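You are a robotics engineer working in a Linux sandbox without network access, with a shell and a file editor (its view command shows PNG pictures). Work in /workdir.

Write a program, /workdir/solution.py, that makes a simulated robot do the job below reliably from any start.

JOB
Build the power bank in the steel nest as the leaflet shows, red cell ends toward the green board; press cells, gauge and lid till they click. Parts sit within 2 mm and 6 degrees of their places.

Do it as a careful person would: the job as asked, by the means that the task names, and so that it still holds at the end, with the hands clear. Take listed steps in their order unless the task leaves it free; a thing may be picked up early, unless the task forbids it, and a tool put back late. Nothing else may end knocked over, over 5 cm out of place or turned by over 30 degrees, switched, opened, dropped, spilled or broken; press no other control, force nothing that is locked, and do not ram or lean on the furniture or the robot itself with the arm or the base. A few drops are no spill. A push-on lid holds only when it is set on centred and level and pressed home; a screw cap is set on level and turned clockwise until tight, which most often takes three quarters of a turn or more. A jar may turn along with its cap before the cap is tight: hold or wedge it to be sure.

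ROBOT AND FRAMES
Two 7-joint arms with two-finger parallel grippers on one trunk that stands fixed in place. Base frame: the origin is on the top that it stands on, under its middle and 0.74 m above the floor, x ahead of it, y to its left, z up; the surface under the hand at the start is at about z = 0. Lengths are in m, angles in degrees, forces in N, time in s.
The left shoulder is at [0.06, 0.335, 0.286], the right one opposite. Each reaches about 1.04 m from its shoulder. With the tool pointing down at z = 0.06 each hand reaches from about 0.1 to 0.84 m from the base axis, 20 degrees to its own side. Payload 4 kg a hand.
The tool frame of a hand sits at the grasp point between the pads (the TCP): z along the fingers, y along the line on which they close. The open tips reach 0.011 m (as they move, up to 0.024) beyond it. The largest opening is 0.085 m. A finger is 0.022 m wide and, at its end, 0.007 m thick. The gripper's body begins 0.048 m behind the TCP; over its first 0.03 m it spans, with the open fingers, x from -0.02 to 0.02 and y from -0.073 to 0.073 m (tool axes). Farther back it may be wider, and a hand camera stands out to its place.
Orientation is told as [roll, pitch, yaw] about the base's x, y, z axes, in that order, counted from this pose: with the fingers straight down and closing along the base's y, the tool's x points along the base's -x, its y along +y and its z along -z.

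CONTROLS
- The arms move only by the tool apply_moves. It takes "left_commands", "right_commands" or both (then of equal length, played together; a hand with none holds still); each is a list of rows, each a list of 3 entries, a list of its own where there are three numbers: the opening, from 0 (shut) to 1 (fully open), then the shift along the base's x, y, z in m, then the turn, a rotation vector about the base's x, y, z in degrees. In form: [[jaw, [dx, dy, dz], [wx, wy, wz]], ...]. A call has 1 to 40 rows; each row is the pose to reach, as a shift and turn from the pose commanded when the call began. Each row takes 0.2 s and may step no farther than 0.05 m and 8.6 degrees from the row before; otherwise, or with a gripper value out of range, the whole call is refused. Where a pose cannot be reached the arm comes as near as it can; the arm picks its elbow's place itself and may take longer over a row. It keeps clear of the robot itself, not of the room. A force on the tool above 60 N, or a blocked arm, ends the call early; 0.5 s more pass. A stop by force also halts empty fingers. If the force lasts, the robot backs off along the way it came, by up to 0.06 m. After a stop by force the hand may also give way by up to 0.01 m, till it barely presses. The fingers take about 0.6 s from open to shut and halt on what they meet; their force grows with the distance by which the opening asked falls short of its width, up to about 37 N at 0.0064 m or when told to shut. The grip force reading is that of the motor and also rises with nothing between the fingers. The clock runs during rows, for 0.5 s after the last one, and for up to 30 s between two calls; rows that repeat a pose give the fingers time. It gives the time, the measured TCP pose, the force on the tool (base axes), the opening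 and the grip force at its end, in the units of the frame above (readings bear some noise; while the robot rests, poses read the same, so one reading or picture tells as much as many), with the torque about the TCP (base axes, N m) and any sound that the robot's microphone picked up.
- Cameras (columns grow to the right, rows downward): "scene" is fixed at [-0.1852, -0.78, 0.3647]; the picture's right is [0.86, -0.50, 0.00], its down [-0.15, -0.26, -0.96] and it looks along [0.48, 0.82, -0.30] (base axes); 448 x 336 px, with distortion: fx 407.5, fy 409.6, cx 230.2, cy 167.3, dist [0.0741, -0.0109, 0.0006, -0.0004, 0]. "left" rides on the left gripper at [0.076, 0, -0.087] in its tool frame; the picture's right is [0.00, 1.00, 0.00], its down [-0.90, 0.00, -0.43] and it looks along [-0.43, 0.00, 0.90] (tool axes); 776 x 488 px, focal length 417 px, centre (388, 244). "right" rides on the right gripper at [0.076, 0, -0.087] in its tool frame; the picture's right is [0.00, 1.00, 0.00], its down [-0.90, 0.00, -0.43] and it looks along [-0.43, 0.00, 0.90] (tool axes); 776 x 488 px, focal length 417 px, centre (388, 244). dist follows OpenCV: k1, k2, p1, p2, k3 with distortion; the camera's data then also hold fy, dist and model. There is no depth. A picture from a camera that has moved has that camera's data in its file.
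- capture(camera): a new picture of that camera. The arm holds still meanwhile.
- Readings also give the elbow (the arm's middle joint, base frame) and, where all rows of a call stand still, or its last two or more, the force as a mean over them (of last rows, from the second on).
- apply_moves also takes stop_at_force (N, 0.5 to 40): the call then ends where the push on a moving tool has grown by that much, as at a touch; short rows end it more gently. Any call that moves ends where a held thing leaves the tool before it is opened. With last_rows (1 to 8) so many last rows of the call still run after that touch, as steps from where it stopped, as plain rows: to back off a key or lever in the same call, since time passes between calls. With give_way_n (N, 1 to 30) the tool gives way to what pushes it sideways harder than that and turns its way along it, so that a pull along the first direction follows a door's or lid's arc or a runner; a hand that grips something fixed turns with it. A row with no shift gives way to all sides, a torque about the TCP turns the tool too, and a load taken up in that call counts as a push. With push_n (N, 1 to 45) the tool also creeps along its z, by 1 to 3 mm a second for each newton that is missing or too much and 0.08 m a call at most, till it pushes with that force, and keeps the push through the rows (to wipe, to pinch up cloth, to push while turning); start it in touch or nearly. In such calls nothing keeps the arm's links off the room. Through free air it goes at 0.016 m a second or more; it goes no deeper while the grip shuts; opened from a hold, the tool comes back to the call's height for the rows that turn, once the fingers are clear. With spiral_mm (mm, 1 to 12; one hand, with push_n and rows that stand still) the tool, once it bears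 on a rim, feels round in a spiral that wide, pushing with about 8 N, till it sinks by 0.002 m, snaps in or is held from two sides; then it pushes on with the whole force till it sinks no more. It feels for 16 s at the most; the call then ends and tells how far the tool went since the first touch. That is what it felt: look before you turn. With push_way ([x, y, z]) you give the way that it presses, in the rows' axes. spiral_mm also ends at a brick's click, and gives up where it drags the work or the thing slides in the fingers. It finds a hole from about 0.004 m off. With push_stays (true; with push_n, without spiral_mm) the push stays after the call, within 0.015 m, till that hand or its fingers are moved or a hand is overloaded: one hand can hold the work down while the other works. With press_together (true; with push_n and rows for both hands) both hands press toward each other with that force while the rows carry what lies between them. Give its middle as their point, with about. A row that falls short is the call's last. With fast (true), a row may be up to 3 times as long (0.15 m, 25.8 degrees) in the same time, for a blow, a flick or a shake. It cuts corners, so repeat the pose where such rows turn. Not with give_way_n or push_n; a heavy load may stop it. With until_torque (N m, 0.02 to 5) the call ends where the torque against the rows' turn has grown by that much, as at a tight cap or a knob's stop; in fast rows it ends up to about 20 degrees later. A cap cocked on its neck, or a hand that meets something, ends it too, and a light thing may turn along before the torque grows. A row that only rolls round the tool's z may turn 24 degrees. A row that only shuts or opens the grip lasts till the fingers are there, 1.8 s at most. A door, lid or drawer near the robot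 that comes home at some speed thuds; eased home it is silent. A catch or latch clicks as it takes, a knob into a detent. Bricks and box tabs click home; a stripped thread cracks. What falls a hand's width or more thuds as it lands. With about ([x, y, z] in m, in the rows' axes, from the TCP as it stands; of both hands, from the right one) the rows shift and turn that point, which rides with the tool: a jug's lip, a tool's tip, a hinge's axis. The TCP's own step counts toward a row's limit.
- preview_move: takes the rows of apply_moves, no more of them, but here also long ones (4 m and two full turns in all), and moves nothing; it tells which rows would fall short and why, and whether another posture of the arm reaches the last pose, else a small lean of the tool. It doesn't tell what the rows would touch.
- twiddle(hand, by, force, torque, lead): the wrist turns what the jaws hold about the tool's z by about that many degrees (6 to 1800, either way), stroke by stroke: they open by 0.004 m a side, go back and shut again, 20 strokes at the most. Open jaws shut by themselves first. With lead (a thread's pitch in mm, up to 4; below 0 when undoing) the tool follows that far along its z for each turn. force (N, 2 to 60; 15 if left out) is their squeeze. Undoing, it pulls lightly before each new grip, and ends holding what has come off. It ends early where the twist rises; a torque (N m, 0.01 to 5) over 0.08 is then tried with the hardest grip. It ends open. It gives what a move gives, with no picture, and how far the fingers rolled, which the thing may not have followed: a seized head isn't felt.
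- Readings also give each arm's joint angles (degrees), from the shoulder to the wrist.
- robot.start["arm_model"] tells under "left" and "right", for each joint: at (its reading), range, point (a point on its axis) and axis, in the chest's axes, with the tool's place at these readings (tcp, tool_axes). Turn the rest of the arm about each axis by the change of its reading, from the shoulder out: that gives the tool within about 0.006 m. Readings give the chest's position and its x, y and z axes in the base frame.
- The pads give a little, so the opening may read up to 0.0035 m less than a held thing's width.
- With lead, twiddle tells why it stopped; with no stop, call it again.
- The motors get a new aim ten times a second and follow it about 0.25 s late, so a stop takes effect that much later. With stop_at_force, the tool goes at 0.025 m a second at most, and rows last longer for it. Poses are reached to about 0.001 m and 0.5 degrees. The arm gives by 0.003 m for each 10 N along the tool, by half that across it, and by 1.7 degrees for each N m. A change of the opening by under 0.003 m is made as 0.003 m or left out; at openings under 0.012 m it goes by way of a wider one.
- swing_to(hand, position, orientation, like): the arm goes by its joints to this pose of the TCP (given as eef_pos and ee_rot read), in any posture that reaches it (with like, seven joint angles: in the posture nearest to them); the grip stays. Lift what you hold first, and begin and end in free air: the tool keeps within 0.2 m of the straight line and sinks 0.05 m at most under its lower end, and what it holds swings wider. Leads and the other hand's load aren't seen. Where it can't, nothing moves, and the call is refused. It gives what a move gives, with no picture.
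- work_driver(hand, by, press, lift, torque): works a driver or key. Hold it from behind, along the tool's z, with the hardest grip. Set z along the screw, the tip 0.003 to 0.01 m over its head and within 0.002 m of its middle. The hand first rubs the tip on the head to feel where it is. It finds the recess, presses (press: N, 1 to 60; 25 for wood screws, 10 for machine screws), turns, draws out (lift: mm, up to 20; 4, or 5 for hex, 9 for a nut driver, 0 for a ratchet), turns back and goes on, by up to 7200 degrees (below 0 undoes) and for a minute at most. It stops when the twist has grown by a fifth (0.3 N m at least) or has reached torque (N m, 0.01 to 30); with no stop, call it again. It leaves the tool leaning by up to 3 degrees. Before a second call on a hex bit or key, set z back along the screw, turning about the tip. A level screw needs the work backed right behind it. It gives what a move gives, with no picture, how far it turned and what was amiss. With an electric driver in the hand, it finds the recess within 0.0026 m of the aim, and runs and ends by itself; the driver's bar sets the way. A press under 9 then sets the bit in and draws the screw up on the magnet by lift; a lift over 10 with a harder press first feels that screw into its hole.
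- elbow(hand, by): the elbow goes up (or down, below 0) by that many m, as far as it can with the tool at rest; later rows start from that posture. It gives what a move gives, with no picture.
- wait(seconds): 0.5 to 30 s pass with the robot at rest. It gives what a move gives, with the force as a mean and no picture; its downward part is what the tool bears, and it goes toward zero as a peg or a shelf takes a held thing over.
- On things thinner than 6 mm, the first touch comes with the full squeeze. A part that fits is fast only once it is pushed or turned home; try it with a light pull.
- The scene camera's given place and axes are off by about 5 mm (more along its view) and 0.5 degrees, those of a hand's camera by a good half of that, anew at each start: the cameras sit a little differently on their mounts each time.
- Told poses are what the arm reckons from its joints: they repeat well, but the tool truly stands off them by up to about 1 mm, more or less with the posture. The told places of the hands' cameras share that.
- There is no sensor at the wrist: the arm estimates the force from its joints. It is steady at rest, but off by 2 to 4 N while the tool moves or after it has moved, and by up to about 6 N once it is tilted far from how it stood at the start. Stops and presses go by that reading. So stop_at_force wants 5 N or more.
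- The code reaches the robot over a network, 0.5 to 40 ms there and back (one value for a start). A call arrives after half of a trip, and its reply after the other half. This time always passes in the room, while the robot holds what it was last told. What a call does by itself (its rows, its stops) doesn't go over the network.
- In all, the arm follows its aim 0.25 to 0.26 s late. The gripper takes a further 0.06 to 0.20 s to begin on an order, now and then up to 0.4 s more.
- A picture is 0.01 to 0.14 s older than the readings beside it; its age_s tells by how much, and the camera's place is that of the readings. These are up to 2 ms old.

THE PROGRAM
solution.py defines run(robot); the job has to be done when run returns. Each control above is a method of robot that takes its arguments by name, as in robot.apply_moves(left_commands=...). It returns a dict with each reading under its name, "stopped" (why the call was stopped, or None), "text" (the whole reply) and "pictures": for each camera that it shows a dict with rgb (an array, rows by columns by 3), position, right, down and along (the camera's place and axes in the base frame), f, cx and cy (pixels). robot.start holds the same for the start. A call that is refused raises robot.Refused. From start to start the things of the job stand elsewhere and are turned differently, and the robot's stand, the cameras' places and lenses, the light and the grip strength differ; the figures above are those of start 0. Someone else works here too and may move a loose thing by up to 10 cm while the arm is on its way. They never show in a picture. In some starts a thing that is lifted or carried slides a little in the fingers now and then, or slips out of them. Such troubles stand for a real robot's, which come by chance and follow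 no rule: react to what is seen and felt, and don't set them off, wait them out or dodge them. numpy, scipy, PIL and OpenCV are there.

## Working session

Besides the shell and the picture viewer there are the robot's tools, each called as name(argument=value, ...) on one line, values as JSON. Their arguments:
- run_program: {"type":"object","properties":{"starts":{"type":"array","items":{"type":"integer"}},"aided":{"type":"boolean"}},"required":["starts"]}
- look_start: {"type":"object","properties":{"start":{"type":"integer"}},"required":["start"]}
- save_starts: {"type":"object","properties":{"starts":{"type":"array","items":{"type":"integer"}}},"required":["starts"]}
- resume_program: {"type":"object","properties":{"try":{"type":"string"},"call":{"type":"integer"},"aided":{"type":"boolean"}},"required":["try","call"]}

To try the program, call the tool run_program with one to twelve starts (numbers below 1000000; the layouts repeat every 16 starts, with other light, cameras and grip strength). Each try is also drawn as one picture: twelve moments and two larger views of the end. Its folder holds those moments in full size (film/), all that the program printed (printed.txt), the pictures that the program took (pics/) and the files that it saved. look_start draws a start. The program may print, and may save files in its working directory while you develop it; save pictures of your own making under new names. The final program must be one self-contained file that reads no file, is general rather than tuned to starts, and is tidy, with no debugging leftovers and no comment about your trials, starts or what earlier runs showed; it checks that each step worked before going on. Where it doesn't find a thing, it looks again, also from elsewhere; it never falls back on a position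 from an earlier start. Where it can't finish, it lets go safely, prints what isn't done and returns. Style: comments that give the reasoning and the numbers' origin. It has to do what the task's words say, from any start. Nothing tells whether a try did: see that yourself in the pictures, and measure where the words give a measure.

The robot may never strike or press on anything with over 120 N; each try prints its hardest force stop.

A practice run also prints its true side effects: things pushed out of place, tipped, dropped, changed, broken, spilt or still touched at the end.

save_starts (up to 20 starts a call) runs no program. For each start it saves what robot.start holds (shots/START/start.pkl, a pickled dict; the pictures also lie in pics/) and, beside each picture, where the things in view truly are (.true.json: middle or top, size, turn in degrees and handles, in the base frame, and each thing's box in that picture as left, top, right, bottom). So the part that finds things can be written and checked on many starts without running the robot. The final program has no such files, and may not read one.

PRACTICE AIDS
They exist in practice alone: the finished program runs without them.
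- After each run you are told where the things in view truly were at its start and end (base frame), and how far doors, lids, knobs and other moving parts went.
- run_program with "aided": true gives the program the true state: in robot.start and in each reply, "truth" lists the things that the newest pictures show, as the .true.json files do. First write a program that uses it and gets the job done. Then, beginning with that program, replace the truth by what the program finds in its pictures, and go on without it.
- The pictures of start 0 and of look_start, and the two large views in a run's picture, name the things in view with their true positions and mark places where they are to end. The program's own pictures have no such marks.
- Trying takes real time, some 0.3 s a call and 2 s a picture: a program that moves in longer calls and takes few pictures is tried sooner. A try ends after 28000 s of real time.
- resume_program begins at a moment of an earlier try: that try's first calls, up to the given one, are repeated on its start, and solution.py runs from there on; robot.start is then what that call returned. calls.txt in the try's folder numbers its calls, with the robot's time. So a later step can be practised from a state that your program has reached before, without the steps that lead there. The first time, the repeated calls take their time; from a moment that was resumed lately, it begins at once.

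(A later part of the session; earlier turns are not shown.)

```bash
cd /workdir; wc -l src/*; cat src/40_arm.py
```

```text
  171 src/10_geometry.py
  138 src/20_models.py
  117 src/25_kinds.py
  168 src/30_fit.py
  202 src/40_arm.py
  323 src/50_find.py
  187 src/60_moves.py
  166 src/70_plan.py
  259 src/80_job.py
 1731 total


# ---------------------------------------------------------------------- arms

STIFFNESS = 2.2  # N for each mm that the tool is held back from its aim, as read while pressing


class Trouble(Exception):
    """A step didn't go as planned; it may be tried again."""


class Load:
    """A part between the pads: its pose in the tool's frame and its width there."""

    def __init__(self, kind, T, width):
        self.kind, self.T, self.width = kind, T, width


class View:
    """A picture with the pose of its camera and of the fingers and the load that hide part of it."""

    def __init__(self, picture, arm):
        self.rgb = picture["rgb"].astype(np.float32)
        self.centre = np.array([picture["cx"], picture["cy"]]) - 0.5  # to pixel indices
        self.focal = picture["f"]
        self.arm, self.tool, self.opening, self.load = arm, arm.tool, arm.opening, arm.load

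    @property
    def camera(self):
        return self.tool @ self.arm.mount

    def fingers(self, mount=None):
        return [(FINGER, inv(self.arm.mount if mount is None else mount) @ T) for T in finger_poses(self.opening)]

    def hand(self, but=()):
        held = [] if self.load is None or self.load in but else [self.load]
        return self.fingers() + [(load.kind.model, inv(self.arm.mount) @ load.T) for load in held]


class Arm:
    """One arm: its readings, its kinematics and the calls that move it."""

    def __init__(self, robot, side):
        self.robot, self.side = robot, side
        model = robot.start["arm_model"][side]
        chest = pose(1000 * np.array(robot.start["chest position"]), np.array(robot.start["chest axes"]).T)
        self.pivots = apply(chest, 1000 * np.array(model["point"]))
        self.axes = unit(np.array(model["axis"]) @ chest[:3, :3].T)
        self.first_joints, self.limits = np.array(model["at"]), np.array(model["range"])
        self.first_tool = chest @ pose(1000 * np.array(model["tcp"]), np.array(model["tool_axes"]).T)
        self.shoulder = self.pivots[1]
        self.heard = ""
        self.read(robot.start)
        self.aim, self.jaw = self.tool, FULLY_OPEN  # what has been commanded
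        self.load = None
        self.shunned = []  # poses that have just failed, so that another way is tried next
        self.mount, self.open_views = CAMERA_MOUNT, []
        self.calibrate(View(robot.start["pictures"][side], self))

    def read(self, reply):
        def reading(name):
            return np.array(reply[f"{self.side}_{name}"], float)

        self.tool = pose(1000 * reading("eef_pos"),
                         Rotation.from_euler("xyz", reading("ee_rot"), degrees=True).as_matrix() @ FINGERS_DOWN)
        self.opening = min(1000 * float(reading("opening")), FULLY_OPEN)
        self.force, self.joints = reading("contact_force"), reading("joint angles")
        self.heard += str(reply.get("heard") or "")

    def look(self):
        view = View(self.robot.capture(camera=self.side)["pictures"][self.side], self)
        self.calibrate(view)
        return view

    def calibrate(self, view):
        """Finds how the camera really sits (some mm and 0.2 degrees off) from the open fingers.

        The first five pictures are used together, as each shows the fingers against another ground.
        Along the view it may be 10 mm off, more than one fit can bridge, so several are begun.
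        """
        def fitted(start):
            fit = Fit(lambda x: [(v, *finger, []) for v in self.open_views for finger in v.fingers(nudged(start, x))],
                      [2.5] * 3 + [0.18] * 3, reaches=(24, 5, 3), search=900)
            return fit.score, nudged(start, fit.x)

        if view.opening > FULLY_OPEN - 0.5 and len(self.open_views) < 5:
            self.open_views.append(view)
            self.mount = max((fitted(CAMERA_MOUNT @ pose(Z * z)) for z in range(-12, 13, 4)), key=lambda f: f[0])[1]

    def forward(self, joints):
        """The tool's pose, and a point on each joint's axis with its direction."""
        T, pivots, axes = np.eye(4), [], []
        for pivot, axis, angle in zip(self.pivots, self.axes, joints - self.first_joints):
            pivots.append(T[:3, :3] @ pivot + T[:3, 3])
            axes.append(T[:3, :3] @ axis)
            step = turn(axis * angle)
            step[:3, 3] = pivot - step[:3, :3] @ pivot
            T = T @ step
        return T @ self.first_tool, np.array(pivots), np.array(axes)

    def solve(self, goal, joints):
        """The joint angles near these for a pose with the elbow straight up (third joint at 0), or None."""
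        free = np.array([1, 1, 0, 1, 1, 1, 1])
        joints = joints * free
        for _ in range(25):
            T, pivots, axes = self.forward(joints)
            error = change_between(T, goal)
            if np.abs(error).max() < 0.3:
                # The elbow mustn't be stretched or folded right up, nor the wrist straight.
                return joints if 15 < joints[3] < self.limits[3, 1] - 2 and 10 < joints[5] < self.limits[5, 1] - 4 else None
            slopes = np.vstack([np.radians(np.cross(axes, T[:3, 3] - pivots)).T, axes.T]) * free
            step = slopes.T @ np.linalg.solve(slopes @ slopes.T + 1e-3 * np.eye(6), error)
            joints = joints + step / max(1, np.abs(step[:6]).max() / 25)
        return None

    def posture(self, goal):
        """Joint angles for a pose that leave the rolling joints 15 degrees to spare, or None."""
        joints = self.solve(goal, np.array([heading(goal[:3, 3] - self.shoulder) * self.axes[0, 2], 25, 0, 95, 0, 60, 0]))
        if joints is not None:
            joints = (joints + 180) % 360 - 180
            if (np.abs(joints[::2]) < self.limits[::2, 1] - 15).all():
                return joints
        return None

    def balls(self, joints):
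        """The middles of balls of 55 mm radius that cover the arm, the hand and its camera."""
        tool, pivots, _ = self.forward(joints)
        chain = [pivots[1], pivots[3], pivots[5], tool[:3, 3]]
        return np.vstack([np.linspace(a, b, 7)[1:] for a, b in zip(chain, chain[1:])]
                         + [apply(tool, [(60, 0, -105), (0, 35, -50), (0, -35, -50)])])

    def commands(self, poses):
        changes = [change_between(self.aim, T) for T in poses]
        jaw = float(np.clip(self.jaw / FULLY_OPEN, 0, 1))
        return {self.side + "_commands": [[jaw, (c[:3] / 1000).tolist(), c[3:].tolist()] for c in changes]}

    def would_follow(self, poses):
        """Asks the robot, which picks its elbow's place and keeps off itself by its own rules."""
        try:
            return "short" not in self.robot.preview_move(**self.commands(poses[::-1][::len(poses) // 40 + 1][::-1]))["text"]
        except self.robot.Refused:
            return False

    def follow(self, poses, touching=False):
        """Runs through the poses, one a row.

        The rows count from the commanded pose, which isn't told. In free air the arm lands within
        about 0.3 mm of it, so a part of each miss corrects the reckoning, and all of a large one.
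        """
        try:
            reply = self.robot.apply_moves(**self.commands(poses))
        except self.robot.Refused as refusal:
            raise Trouble(f"a move was refused ({refusal})")
        self.read(reply)
        self.aim = poses[-1]
        miss = change_between(self.aim, self.tool)
        if reply["stopped"] or (not touching and np.abs(miss).max() > 5):
            self.aim = self.tool
            raise Trouble(reply["stopped"] or f"the {self.side} arm fell short of its aim")
        if not touching and len(poses) > 2 and poses[-1] is poses[-2]:
            self.aim = nudged(self.aim, 0.3 * miss)

    def move(self, goal, step=12.0, touching=False):
        """A short straight move. Two rows at rest let the arm, which lags, come to a stand."""
        change = change_between(self.aim, goal)
        count = int(max(norm(change[:3]) / step, norm(change[3:]) / 5)) + 1
        self.follow([nudged(self.aim, change * k / count) for k in range(1, count)] + [goal] * 3, touching)

    def set_jaw(self, opening):
        """The fingers take 0.6 s and may start 0.6 s late, so they get six rows."""
        self.jaw = min(opening, FULLY_OPEN)
        self.follow([self.aim] * 6, touching=True)

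    def lower(self, goal, force=3.5, step=2.5, until=""):
        """Goes to a pose in short steps till it is held back with about that force (N) or that sound is heard.

        How far the tool lags behind its aim tells a touch more finely than the force reading, which is
        off by some N. Afterwards the push is taken off. Returns how far from the goal the tool stopped.
        """
        start, change = self.aim, change_between(self.aim, goal)
        way, count = unit(change[:3]), int(norm(change[:3]) / step) + 1
        for k in range(1, count + 1):
            self.move(nudged(start, change * k / count), step=1.3, touching=True)
            lag = (self.aim - self.tool)[:3, 3] @ way
            if max(STIFFNESS * lag, -self.force @ way - 5) > force or (until and until in self.heard):
                break
        short = (goal - self.tool)[:3, 3] @ way
        if lag > 0.8:
            self.move(shifted(self.aim, -way * (lag - 0.4)), step=4, touching=True)
        return short

    def raise_elbow(self):
        """The elbow drifts sideways as the hand turns, where it could meet a wall or the other arm."""
        if abs(self.joints[2]) > 15:
            try:
                self.read(self.robot.elbow(hand=self.side, by=0.25))
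            except self.robot.Refused:
                pass

    def holds(self):
        """Empty fingers reach the opening that was asked, which is 3 mm or more under a part's width."""
        return self.load is not None and self.jaw + 1.3 < self.opening < self.load.width + 3
```

```bash
cd /workdir; cat src/60_moves.py
```

```text
# ------------------------------------------------------------- getting about

TRAVEL_HEIGHT = 50.0  # for the lowest point of hand and load; the finished power bank stands 42 mm high
LOOK_SLANT = 17.0  # from the vertical: the middle of what an upright hand's camera sees beside the fingers
ROOM = (660.0, 420.0)  # the walls stand about this far to the side of the board's middle and behind it


def upright(at, yaw):
    return pose(at) @ turn(Z * yaw) @ pose(axes=FINGERS_DOWN)


def yaw_of(tool):
    return heading(tool[:3, 1]) - 90


def wrapped(angle):
    return (angle + 180) % 360 - 180


def sweep(start, goal, spin, step):
    """Rows of at most step mm and step / 5 degrees from one pose to another that turn by spin about the vertical."""
    rest = change_between(start, nudged(goal, np.r_[0, 0, 0, -spin * Z]))
    count = int(max(norm(rest[:3]), 5 * (abs(spin) + norm(rest[3:]))) / step) + 1
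    return [nudged(nudged(start, rest * s), np.r_[0, 0, 0, s * spin * Z]) for s in np.arange(1, count + 1) / count]


class Mover:
    """Takes the hands about without meeting the things, the walls or each other, and has them look round."""

    def __init__(self, robot):
        self.arms = [Arm(robot, side) for side in ("left", "right")]
        self.active = self.arms[0]
        self.world = World()

    def bulk(self, arm, tool):
        load = [] if arm.load is None else [(arm.load.kind.model, tool @ arm.load.T)]
        return hand_bulk(tool, max(arm.jaw, arm.opening)) + load

    def in_room(self, balls):
        if self.world.board is None:
            return True
        local = apply(inv(self.world.board.T), balls)
        return np.abs(local[:, 0]).max() < ROOM[0] - 55 and local[:, 1].max() < ROOM[1] - 55

    def reaches(self, arm, tool):
        """Whether the arm can take that pose, with room for the open hand beside the leaflet and the stand."""
        joints = arm.posture(tool)
        return (joints is not None and self.in_room(arm.balls(joints))
                and all(norm(change_between(tool, T)) > 22 for T in arm.shunned)
                and self.world.clearance(hand_bulk(tool, FULLY_OPEN), only=(LEAFLET, STAND)) > 8)

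    def route(self, arm, goal, avoid=None):
        """The legs (up, across, down) of the lowest clear way to a pose and the balls that the arm sweeps, or None."""
        ending = arm.posture(goal)
        if ending is None:
            return None
        step = 40 if arm.load is None else 25
        spin = wrapped(yaw_of(goal) - yaw_of(arm.aim))
        for extra, spin in itertools.product((0, 50, 120, 220), (spin, spin - 360 * np.sign(spin))):
            ends = []
            for T in (arm.aim, goal):
                lowest = min(apply(P, model.corners)[:, 2].min() for model, P in self.bulk(arm, T))
                ends.append(shifted(T, Z * max(0, TRAVEL_HEIGHT + extra - lowest)))
            legs = [sweep(arm.aim, ends[0], 0, 15), sweep(*ends, spin, step), sweep(ends[1], goal, 0, 15)]
            postures = [arm.joints]
            for T in sum(legs, []):
                if postures[-1] is not None:
                    postures.append(arm.solve(T, postures[-1]))
            # A way that ends with a joint a whole turn further on goes round the wrong side.
            if postures[-1] is None or np.abs(postures[-1] - ending).max() > 20:
                continue
            balls = np.vstack([arm.balls(joints) for joints in postures[1:]])
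            if (self.in_room(balls) and (avoid is None or cdist(balls, avoid).min() > 115)
                    and all(self.world.clearance(self.bulk(arm, T)) > 5 for T in legs[1])):
                return legs, balls
        return None

    def go_along(self, arm, legs, jaw=None):
        """The fingers only move to a new opening once the first leg has taken them up."""
        for leg in legs:
            if len(leg) > 1 or np.abs(change_between(arm.aim, leg[0])).max() > 3:
                for k in range(0, len(leg), 18):  # 18 rows turn by less than half a turn
                    arm.follow(leg[k:k + 18] + [leg[k:k + 18][-1]])
                    arm.raise_elbow()
            if jaw is not None:
                arm.jaw = jaw
        arm.move(legs[-1][-1])

    def make_way(self, idle, swept, busy):
        """Parks the idle arm high up, close to its shoulder and as far as can be from where the other will go.

        Till the board tells where the walls are, it only draws back along the line on which it stands.
        """
        if cdist(idle.balls(idle.joints), swept).min() > 150:
            return True
        bearings = [heading(idle.aim[:3, 3] - idle.shoulder)] if self.world.board is None else range(-75, 90, 15)
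        options = []
        for bearing, twist in itertools.product(bearings, (0, 90, 180, 270)):
            goal = upright((*apply(pose(idle.shoulder) @ turn(Z * bearing), 270 * X)[:2], 470), bearing + twist)
            if self.reaches(idle, goal):
                gap = cdist(idle.balls(idle.posture(goal)), swept).min()
                options.append((min(gap, 230) - 0.1 * abs(wrapped(yaw_of(goal) - yaw_of(idle.aim))), gap, goal))
        for _, gap, goal in sorted(options, key=lambda option: -option[0])[:8]:
            found = gap > 120 and self.route(idle, goal, busy.balls(busy.joints))
            if found and idle.would_follow(sum(found[0], [])):
                self.go_along(idle, found[0])
                return True
        return False

    def can_travel(self, arm, goal, jaw=None):
        """Takes an arm to a pose if there is a clear way, and tells whether there was."""
        found = self.route(arm, goal)
        arm.shunned.append(goal)
        if not (found and self.make_way(self.arms[arm is self.arms[0]], found[1], arm)
                and arm.would_follow(sum(found[0], []))):
            return False
        self.active = arm
        self.go_along(arm, found[0], jaw)
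        arm.shunned.pop()
        return True

    def travel(self, arm, goal, jaw=None):
        if not self.can_travel(arm, goal, jaw):
            raise Trouble(f"the {arm.side} arm has no clear way")

    def forgive(self):
        for arm in self.arms:
            arm.shunned.clear()

    def effort(self, arm, tool):
        """A rough price of getting to a pose: the turn of the hand, and a change of arms."""
        return 0.012 * abs(wrapped(yaw_of(tool) - yaw_of(arm.aim))) + 2 * (arm is not self.active)

    def look_at(self, point, height, across=None, asides=(0,)):
        """Pictures of a point from that far above it, one for each step aside; none if it can't be had.

        across is the heading along which they should be wide.
        """
        options = []
        arms = self.arms if self.active.load is None else [self.active]
        for arm, twist in itertools.product(arms, range(0, 360, 30)):
            yaw = (yaw_of(arm.aim) if across is None else across + 90) + twist
            back = np.tan(np.radians(LOOK_SLANT)) * height
            tools = [upright(point + Z * height, yaw) @ pose(back * X + aside * Y - CAMERA_MOUNT[:3, 3])
                     for aside in asides]
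            tools.sort(key=lambda T: norm((T - arm.aim)[:3, 3]))
            askew = 0 if across is None else 6 * abs(np.sin(np.radians(twist)))
            options.append((self.effort(arm, tools[0]) + askew, arm, tools))
        for _, arm, tools in sorted(options, key=lambda option: option[0]):
            if all(self.reaches(arm, tool) for tool in tools):
                jaw = FULLY_OPEN if arm.load is None else None
                views = [arm.look() for tool in tools if self.can_travel(arm, tool, jaw)]
                if len(views) == len(tools):
                    return views
        return []

    def find_workplace(self):
        """Looks between the robot and where its hands wait, from above the leaflet's top (265 mm).

        The cell cradles alone fit the board either way round, so the nest has to be found on it too.
        """
        views = [arm.open_views[0] for arm in self.arms]
        ahead = turn(Z * heading(sum(arm.tool[:3, 3] for arm in self.arms)))
        for arm in self.arms:
            arm.move(shifted(arm.aim, Z * max(0, 310 - arm.aim[2, 3])), step=30)
        for spot in ((310, 0), (310, 170), (310, -170), (420, 0), (220, 0), (400, 280), (400, -280)):
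            views += self.look_at(apply(ahead, (*spot, 0)), 400, heading(ahead[:3, 1]))
            if self.world.find_board(views) and self.world.find_nest(views):
                return
            self.world = World()
        raise Trouble("the nest wasn't found")

    def survey(self, near=None):
        """Yields pictures all over the board and the table round it, again and again from other sides."""
        board = self.world.board.T
        if near is not None:
            for twist in (0, 90):
                yield from self.look_at(near * [1, 1, 0], 260, yaw_of(self.active.aim) + 90 + twist)
        rounds = [(0, [(x, y) for x, ys in ((-230, (70, -110)), (0, (-110, 70)), (230, (70, -110))) for y in ys]),
                  (90, [(x, y) for y, way in ((20, 1), (-190, -1)) for x in (-390, -130, 130, 390)[::way]]),
                  (45, [(x, y) for x in (-420, -210, 0, 210, 420) for y in (110, -60, -230)])]
        for twist, spots in rounds:
            spots = [apply(board, (*spot, 0)) for spot in spots]
            for spot in spots if near is None else sorted(spots, key=lambda s: norm(s - near)):
                yield from self.look_at(spot, 290, heading(board[:3, 0]) + twist)
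```

```bash
cd /workdir; cat src/70_plan.py
```

```text
# ------------------------------------------------------------ choosing a grip

SQUEEZE = 3.5  # mm under a part's width: about 20 N
LEAST_OPENING = 12.0  # to get to a smaller one the fingers first open wider
DETOUR = 14.0  # the price of putting a part down for a new grip: more than that of any second choice


def upward(tool):
    """The steepest way along which the pads slide off what is between them."""
    return unit(Z - tool[:3, 1] * tool[2, 1])


def release_opening(width):
    return max(LEAST_OPENING, width + 4)


def overhang(kind, rest, tool, width):
    """How far the pads reach below a part that rests so; tool is in the part's frame. They touch as if square."""
    pads = apply(rest @ tool, box((-11, 11), (-width / 2, width / 2), (tip_reach(width),)))
    return apply(rest, kind.model.corners)[:, 2].min() - pads[:, 2].min()


def turning_grips(kind, lying, yaw, width):
    """Yields (grip, rest): pinches that suit a part both as it lies and as it will rest when it is put down.

    The part may be turned about the line between the pads, by a quarter turn at the most; then the hand
    leans to one side before and to the other after it. Without a turn, a lean keeps the hand off the
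    leaflet. The pads should cover much of the part, but one of their corners is low each time, so a small
    part has to be let go a little above the floor.
    """
    frame = turn(Z * yaw)
    up = (lying @ frame)[2, :3]
    if abs(up[1]) > 0.45:
        return
    now = np.degrees(np.arctan2(up[0], up[2]))
    grid = box(np.arange(-45, 45, 0.6), (0,), np.arange(-45, 45, 0.6))
    contact = grid[kind.model.depth_inside(apply(frame, grid + Y * (width / 2 - 0.3))) > 0]
    spots = contact.mean(0) + box(np.arange(-14, 14, 0.4), (0,), np.arange(-14, 14, 0.4))
    contact = np.random.default_rng(0).permutation(contact)[:150]
    off = spots - spots.mean(0)
    for then in (a for a in (0, 90, -90, 180, -180) if abs(now - a) < 115 and abs(a) < abs(now) + 45):
        rest = turn(Y * -then) @ inv(frame)
        for lean in (0, -10, 10) if abs(now - then) > 45 else (0, -22, 22):
            tilt = (now + then) / 2 + lean
            on_pad = (contact - spots[:, None]) @ turn(Y * tilt)[:3, :3]
            cover = np.clip(np.minimum(11 - np.abs(on_pad[..., 0]), on_pad[..., 2]), 0, 3).mean(1)
            before, after = [overhang(kind, T, Grip((0, 0, 0), yaw, width, tilt).tool, width)
                             - spots @ (T @ frame)[2, :3] for T in (lying, rest)]
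            fall = np.maximum(0, after + 0.8)
            price = 3 / (cover + 1e-6) + 0.1 * fall + 0.02 * abs(lean) + 2 * DETOUR * abs(then) / 90
            # Second choices keep farther off the floor, or have the part toward either edge of the pads.
            for raised, pull in itertools.product((0.5, 2, 3.5), (0, -1, 1)):
                fit = np.flatnonzero((before < -raised) & (fall <= kind.fall) & (cover > 0.08))
                if len(fit):
                    best = fit[np.argmin((price + 0.004 * norm(off) + 0.1 * pull * off @ turn(Y * now)[:3, 0])[fit])]
                    for side in (1, -1):
                        yield Grip(apply(frame, spots[best]), yaw + 90 - 90 * side, width, side * tilt,
                                   price[best] + abs(pull)), rest


class Plan:
    """How to take a part, and where to put it down for a new grip if it can't go straight to its seat."""

    def __init__(self, arm, grip, lying, opening, stage):
        self.arm, self.grip, self.lying, self.opening, self.stage = arm, grip, lying, opening, stage


class Planner(Mover):
    def approach(self, part, tool, width):
        """The price of the tightness round a grip, and the opening with which to go down to it."""
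        closed = self.world.clearance(hand_bulk(tool, width), [part])
        options = []
        for spare in (14, 9, 5):
            opening = max(LEAST_OPENING, width + spare)
            gap = min([closed] + [self.world.clearance(hand_bulk(shifted(tool, upward(tool) * up), opening), [part])
                                  for up in (0, 8, 18)])
            # A slight overlap may be an error of measure, and the hand feels its way down anyway.
            price = np.inf if gap < -1.5 else 1.5 * max(0, 2 - gap) + 12 * max(0, -gap)
            options.append((price + 0.25 * (14 - spare), opening))
            if gap > 2 or closed < -1.5:
                break
        return min(options)

    def release_height(self, load, goal):
        """How far above its seat a part must be let go for the fingers to open freely; None if that is too far."""
        height = 0.0
        while height < load.kind.drop + 0.2:
            tool = shifted(goal, Z * height) @ inv(load.T)
            gap = min(self.world.clearance(hand_bulk(tool, opening))
                      for opening in (load.width, release_opening(load.width)))
            if gap > 0.3:
                return height
            height += 0.4 - gap
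        return None

    def has_room(self, arm, tool, opening):
        return (self.reaches(arm, tool) and self.reaches(arm, shifted(tool, Z * 40))
                and self.world.clearance(hand_bulk(shifted(tool, Z * 5), opening)) > 3)

    def free_place(self, arm, load, rest, start):
        """A pose on the bare board at which this hand can put its load down.

        If the part won't be upright there, a hand must also have room to turn it further.
        """
        board, kind, model = self.world.board.T, load.kind, load.kind.model
        taken = cKDTree(np.vstack([apply(t.T, t.kind.model.points)[:, :2] for t in self.world.things]))
        rest = shifted(rest, Z * (BOARD_TOP - apply(rest, model.corners)[:, 2].min()))
        fall = max(0, overhang(kind, rest, inv(load.T), load.width))
        sequels = {tuple(grip.tool[:3, :3].round(1).flat): grip for pinch in kind.pinches
                   for grip, after in turning_grips(kind, rest, *pinch) if after[2, 2] > rest[2, 2] + 0.5}
        options = []
        for x, y, yaw in itertools.product(range(-240, 241, 20), range(-120, 121, 20), range(0, 360, 30)):
            T = board @ pose((x, y, 0)) @ turn(Z * yaw) @ rest
            room = taken.query(apply(T, model.points[::9])[:, :2])[0].min()
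            if room > 16:
                tool = shifted(T, Z * fall) @ inv(load.T)
                options.append((0.01 * np.hypot(x, y) + 0.2 * max(0, 30 - room)
                                + 0.01 * abs(wrapped(yaw_of(tool) - yaw_of(start))), T, tool))
        for _, T, tool in sorted(options, key=lambda option: option[0])[:400]:
            if (self.has_room(arm, tool, load.width + 10) and self.world.clearance([(model, shifted(T, Z))]) > 0.5
                    and sum(self.has_room(other, T @ grip.tool, grip.width + 14) for grip in sequels.values()
                            for other in self.arms) >= len(sequels) / 2):
                return T
        return None

    def ways(self, part, goal, direct):
        """Yields (price, arm, grip, lying, rest) for taking a part straight to its seat, or else to a free place."""
        kind = part.kind
        poses = kind.alike(part.T)
        for lying in (T for T in poses if T[2, 2] > max(P[2, 2] for P in poses) - 0.9):
            # Of two ways round that look the same, the one nearer to the seat's is taken.
            spin = 0.02 * norm(turn_of(goal @ inv(lying))) * (kind is GAUGE)
            found = [(grip, None if direct else np.eye(4)) for grip in kind.holds if lying[2, 2] > 0.8 or not direct]
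            if not direct:
                found += [way for pinch in kind.pinches for way in turning_grips(kind, lying, *pinch)]
            for (grip, rest), arm in itertools.product(found, self.arms):
                tool = lying @ grip.tool
                if tool[2, 2] < -0.45 and abs(tool[2, 1]) < 0.6:
                    price = grip.penalty + spin + 6 * abs(tool[2, 1]) + self.effort(arm, tool)
                    if part.laid and not direct and abs(rest[2, 2] - lying[2, 2]) < 0.3:
                        price += 2 * DETOUR  # it has been given room already
                    yield price + DETOUR * (not direct), arm, grip, lying, rest

    def plan(self, part, goal):
        """The cheapest way to get a part to its seat, or at least nearer to that."""
        best, least = None, np.inf
        for direct in (True, False):
            options = self.ways(part, goal, direct) if least > DETOUR else []
            for price, arm, grip, lying, rest in sorted(options, key=lambda option: option[0]):
                if price >= least:
                    break
                tool, load = lying @ grip.tool, Load(part.kind, inv(grip.tool), grip.width)
                if not all(self.reaches(arm, shifted(T, upward(T) * 38)) and arm.posture(T) is not None
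                           for T in [tool] + direct * [goal @ grip.tool]):
                    continue
                tightness, opening = self.approach(part, tool, grip.width)
                if price + tightness < least:
                    stage = None if direct else self.free_place(arm, load, rest, tool)
                    if (self.release_height(load, goal) if direct else stage) is not None:
                        best, least = Plan(arm, grip, lying, opening, stage), price + tightness
        if best is None:
            self.forgive()
            raise Trouble(f"the fingers can't get at the {part.kind.name}")
        return best
```

```bash
cd /workdir; cat src/80_job.py
```

```text
# ------------------------------------------------------------------- the job

ATTEMPTS = 16  # for each part; one that goes well takes three: to fit, to press and to check it
FULL_PRESS = 49.0  # N; a catch takes up to 45 N, and calls are stopped at 60 N
# Where a part that stopped short of its seat is tried next: about the play that it has there, in mm.
FEEL_ROUND = [(0, 0), (0, 0), (0.7, 0), (-0.7, 0), (0, 0.7), (0, -0.7)]


class Job(Planner):
    def __init__(self, robot):
        super().__init__(robot)
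        self.last_seen = None  # where to begin a search

    def find(self, kind, goal):
        """A loose part of this kind: one that lies at the goal already, or else the likeliest."""
        views = self.survey(self.last_seen)
        while not self.world.loose([kind]):
            view = next(views, None)
            if view is None:
                raise Trouble(f"no {kind.name} is to be seen")
            self.world.notice(view, kind)
        return max(self.world.loose([kind]), key=lambda t: t.credit + (norm((t.T - goal)[:3, 3]) < 8))

    def inspect(self, part):
        """Measures a part and what is round it in two close pictures, taken 90 mm apart."""
        self.last_seen = part.T[:3, 3]
        views = self.look_at(part.T[:3, 3], 145 + part.kind.model.high.max(), asides=(-45, 45))
        if not views:
            self.world.things.remove(part)
            raise Trouble(f"no camera gets near the {part.kind.name}")
        if norm((part.T - self.world.nest.T)[:3, 3]) < 100:
            self.check_assembly(views)
        self.world.review(views, part)

    def check_assembly(self, views):
        if not self.world.refit_assembly(views):
            board = self.world.board.T
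            views = [view for x in (-70, 70) for view in
                     self.look_at(apply(board, (x, 0, 0)), 330, heading(board[:3, 0]))]
            self.world.find_nest(views)
            raise Trouble("the nest isn't where it was")

    def pick(self, part, plan):
        arm, grip, kind = plan.arm, plan.grip, part.kind
        tool = plan.lying @ grip.tool
        self.travel(arm, shifted(tool, upward(tool) * 38), FULLY_OPEN)
        # A last look from this very posture takes out its errors, and shows if the part has just been moved.
        fit = self.world.measure([arm.look()], kind, plan.lying, (1, 1, 0.25, 0.5, 0.5, 0.7), [part], reach=10)
        if fit.share < SEEN or norm(fit.x[:3]) > 3:
            raise Trouble(f"the {kind.name} has moved")
        part.T, tool = fit.T, fit.T @ grip.tool
        arm.shunned.append(arm.aim)
        arm.jaw = plan.opening
        arm.move(shifted(tool, upward(tool) * 26))
        arm.set_jaw(plan.opening)
        arm.move(shifted(tool, upward(tool) * 20), touching=True)
        if arm.lower(tool, force=5, step=5) > 1.6:
            raise Trouble(f"the fingers met something on their way down to the {kind.name}")
        arm.set_jaw(max(0, grip.width - SQUEEZE))
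        missed = (inv(arm.tool) @ tool)[:3, 3] * [1, 0, 1]  # across their faces the pads centre the part
        arm.load = Load(kind, shifted(inv(grip.tool), missed), grip.width)
        if not arm.holds():
            arm.load = None
            arm.set_jaw(plan.opening)
            raise Trouble(f"the fingers didn't close on the {kind.name}")
        arm.shunned.pop()
        self.world.things.remove(part)
        arm.heard = ""
        arm.move(shifted(arm.aim, Z * 25), step=5)

    def refit_load(self, view):
        """Measures how the part sits in the fingers; False if that can't be told well enough to fit it.

        The pads fix it across their faces. Along them it is either where it was or has plainly slid.
        """
        arm, load = view.arm, view.load
        if not arm.holds():
            raise Trouble(f"the {load.kind.name} has slipped out")
        kept, slid = [self.world.measure([view], load.kind, view.tool @ load.T, spread, [load], reach, view.tool)
                      for spread, reach in (((0.4, 0.1, 0.3, 0.4, 0.6, 0.3), 8), ((2.5, 0.15, 4, 0.8, 5, 0.5), 30))]
        pixels = [project(view, apply(inv(view.camera) @ fit.T, load.kind.model.corners)) for fit in (kept, slid)]
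        fit = slid if slid.share > kept.share + 0.05 and norm(pixels[0] - pixels[1]).mean() > 3 else kept
        if fit.share > 0.25:
            load.T = inv(view.tool) @ fit.T
        # One picture can't tell how far a small part has slid along the line of sight.
        return fit.share > 0.25 and (fit is kept or fit.doubt[:3].max() < 0.4)

    def let_go(self, arm, goal):
        """Opens just wide enough, draws the fingers off and enters the part where it should now be."""
        load, arm.load = arm.load, None
        part = self.world.add(load.kind, goal)
        part.laid, part.credit = True, 1.0
        arm.set_jaw(release_opening(load.width))
        arm.move(shifted(arm.aim, upward(arm.aim) * 22), step=5)

    def put_down(self, goal=None):
        """Sets the load down on the bare board, by touch."""
        arm = self.active
        if goal is None:
            held = arm.tool @ arm.load.T
            rest = np.eye(4) if held[2, 2] > 0.8 else pose(axes=held[:3, :3])
            goal = self.free_place(arm, arm.load, rest, arm.tool)
            if goal is None:
                raise Trouble(f"there is no room to put the {arm.load.kind.name} down")
        fall = max(0, overhang(arm.load.kind, goal, inv(arm.load.T), arm.load.width))
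        self.travel(arm, shifted(goal, Z * (fall + 18)) @ inv(arm.load.T))
        self.refit_load(arm.look())
        tool = shifted(goal, Z * fall) @ inv(arm.load.T)
        arm.move(shifted(tool, Z * 14))
        arm.lower(shifted(tool, Z * 2), force=3, step=4)
        arm.lower(shifted(tool, -Z * 5), force=1.6, step=0.7)
        self.let_go(arm, goal)

    def insert(self, base, seat, miss):
        """Holds the load over its seat, lines the two up in one picture, lowers it and lets it go."""
        arm, load = self.active, self.active.load
        top = max(thing.corners[:, 2].max() for thing in self.world.assembly())
        rise = top + 4 - apply(base.T @ seat, load.kind.model.corners)[:, 2].min()
        # The shell and the lid would hide the nest, and its glare their outline, so they wait beside it.
        aside = 75 * np.sign(apply(inv(base.T), arm.aim[:3, 3])[1]) * (load.kind in (SHELL, LID))
        for looks in range(4):
            hover = shifted(base.T @ pose(aside * Y) @ seat, Z * rise) @ inv(load.T)
            change = np.abs(change_between(arm.aim, hover)).max()
            if looks and change < 1.5:
                break
            if change < 20:
                arm.move(hover, step=5)
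            elif not self.can_travel(arm, hover):
                return self.put_down()
            view = arm.look()
            if not self.refit_load(view):
                return self.put_down()
            self.check_assembly([view])
        goal = base.T @ seat
        height = self.release_height(load, goal)
        if height is None:
            return self.put_down()
        tool = goal @ pose((*FEEL_ROUND[miss % len(FEEL_ROUND)], 0)) @ inv(load.T)
        arm.move(shifted(tool, Z * rise))
        arm.move(shifted(tool, Z * (rise - 2)))
        height += arm.lower(shifted(tool, Z * height), force=4 if miss == 0 else 8)
        if height > load.kind.drop + 0.7:
            arm.move(shifted(tool, Z * rise), step=4)
            raise Trouble(f"the {load.kind.name} stopped {height:.1f} mm above its seat")
        self.let_go(arm, goal)

    def press(self, part, goal, number):
        """Presses a part home with the shut fingers: till it clicks, or lightly if it has no catch.

        Further presses go toward either end of it, short of the button where it stands out of the lid.
        Returns how high above its seat the part felt; the pressed pads give by 1 mm.
        """
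        kind = part.kind
        along = X if kind.model.high[0] > kind.model.high[1] else Y
        point = apply(goal, kind.top + along * kind.model.high * (0, -0.42, 0.42)[number % 3])
        options = [(arm, upright(point + Z * tip_reach(0), heading(goal[:3, :3] @ along) + side))
                   for arm in self.arms for side in (0, 180)]
        proud = max(0, part.corners[:, 2].max() - point[2])
        for arm, tool in sorted(options, key=lambda option: self.effort(*option)):
            if self.reaches(arm, tool) and self.can_travel(arm, shifted(tool, Z * (proud + 12)), jaw=0):
                arm.set_jaw(0)
                arm.move(shifted(tool, Z * (proud + 2)), step=4, touching=True)
                arm.heard = ""
                short = arm.lower(shifted(tool, -Z * 26), FULL_PRESS if kind.clicks else 8, step=2, until="snap")
                arm.move(shifted(tool, Z * 15), step=5)
                return short - 26 + 1
        raise Trouble(f"no hand gets over the {kind.name} to press it")

    def install(self, kind, base, seat):
        """Gets one part into its seat. Each round starts from what is seen, so it also mends what went wrong."""
        misses, felt, clicked = 0, [], False
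        for _ in range(ATTEMPTS):
            try:
                if self.active.load is None:
                    part = self.find(kind, base.T @ seat)
                    self.inspect(part)
                    goal = base.T @ seat
                    off, angle = (inv(goal) @ part.T)[:3, 3], kind.difference(part.T, goal)[1]
                    close = norm(off[:2]) < 2.5 and abs(off[2]) < 8 and angle < 12
                    # The job allows 2 mm and 6 degrees; the rest is kept for the errors of measure.
                    home = norm(off[:2]) < 1.5 and abs(off[2]) < 1.2 and angle < 4.5
                    home |= close and min(felt, default=9) < 1.0 and (clicked or norm(off[:2]) < 2 and angle < 6)
                    # A catch that has taken in silence can only be told by its yielding no more.
                    if home and (clicked or len(felt) >= 3 or not kind.clicks):
                        part.base, part.seat, part.T = base, seat, goal
                        return part
                    if close and kind.top is not None and len(felt) < (6 if clicked else 3):
                        felt.append(self.press(part, goal, len(felt)))
                        clicked |= "snap" in self.active.heard
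                        continue
                    if close and clicked:
                        break
                    part.credit = 0.5  # if this one can't be had, another cell may
                    plan = self.plan(part, goal)
                    self.pick(part, plan)
                    misses, felt, clicked = 0, [], False
                    if plan.stage is not None:
                        self.put_down(plan.stage)
                        continue
                if misses >= len(FEEL_ROUND):
                    self.put_down()
                    continue
                misses += 1
                self.insert(base, seat, misses - 1)
                clicked = "snap" in self.active.heard
            except Trouble as trouble:
                print(f"{kind.name}: {trouble}")
                arm = self.active
                if arm.load is not None and not arm.holds():
                    arm.load, self.last_seen = None, arm.tool[:3, 3]
        raise Trouble(f"the {kind.name} couldn't be fitted")

    def steps(self):
        """The leaflet's order: (kind, the kind that it is fitted to, its pose there)."""
        yield SHELL, NEST, pose(Z * 8)
        for colour, x in SLOTS.items():
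            yield PLATES[colour], SHELL, pose((x, 0, FLOOR + PLATE_HALF_HEIGHT))
        for ends, y in itertools.product((("black", "yellow"), ("yellow", "red")), (LANE, -LANE)):
            yield CELL, SHELL, pose((np.mean([SLOTS[end] for end in ends]), y, FLOOR + CELL_RADIUS - 0.2))
        yield CHARGER, SHELL, pose((74, 0, 11.7))
        yield GAUGE, CHARGER, pose((*SOCKET_AT, 1.6))
        yield BUTTON, CHARGER, pose((*RING_AT, 1.6 + BUTTON_HALF_HEIGHT))
        yield LID, SHELL, pose(Z * RIM)

    def build(self):
        self.find_workplace()
        views = list(itertools.islice(self.survey(), 6))
        self.world.refit_board(views)
        for view in views:
            self.world.notice(view)
        fitted = {NEST: self.world.nest}
        for kind, base, seat in self.steps():
            self.last_seen = None
            self.forgive()
            fitted[kind] = self.install(kind, fitted[base], seat)

    def stand_clear(self):
        """Puts down what is still held and lifts the hand off the work."""
        arm = self.active
        for _ in range(3):
            try:
                if arm.holds():
                    self.put_down()
                return arm.move(shifted(arm.aim, Z * max(0, 160 - arm.aim[2, 3])), step=25)
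            except Trouble as trouble:
                print(f"standing clear: {trouble}")


def run(robot):
    job = Job(robot)
    try:
        job.build()
        print("The power bank is built.")
    except Trouble as trouble:
        left = [kind.name for kind, _, _ in job.steps()][sum(t.base is not None for t in job.world.things):]
        print(f"Stopped because {trouble}. Not fitted: {', '.join(left)}.")
    job.stand_clear()
```

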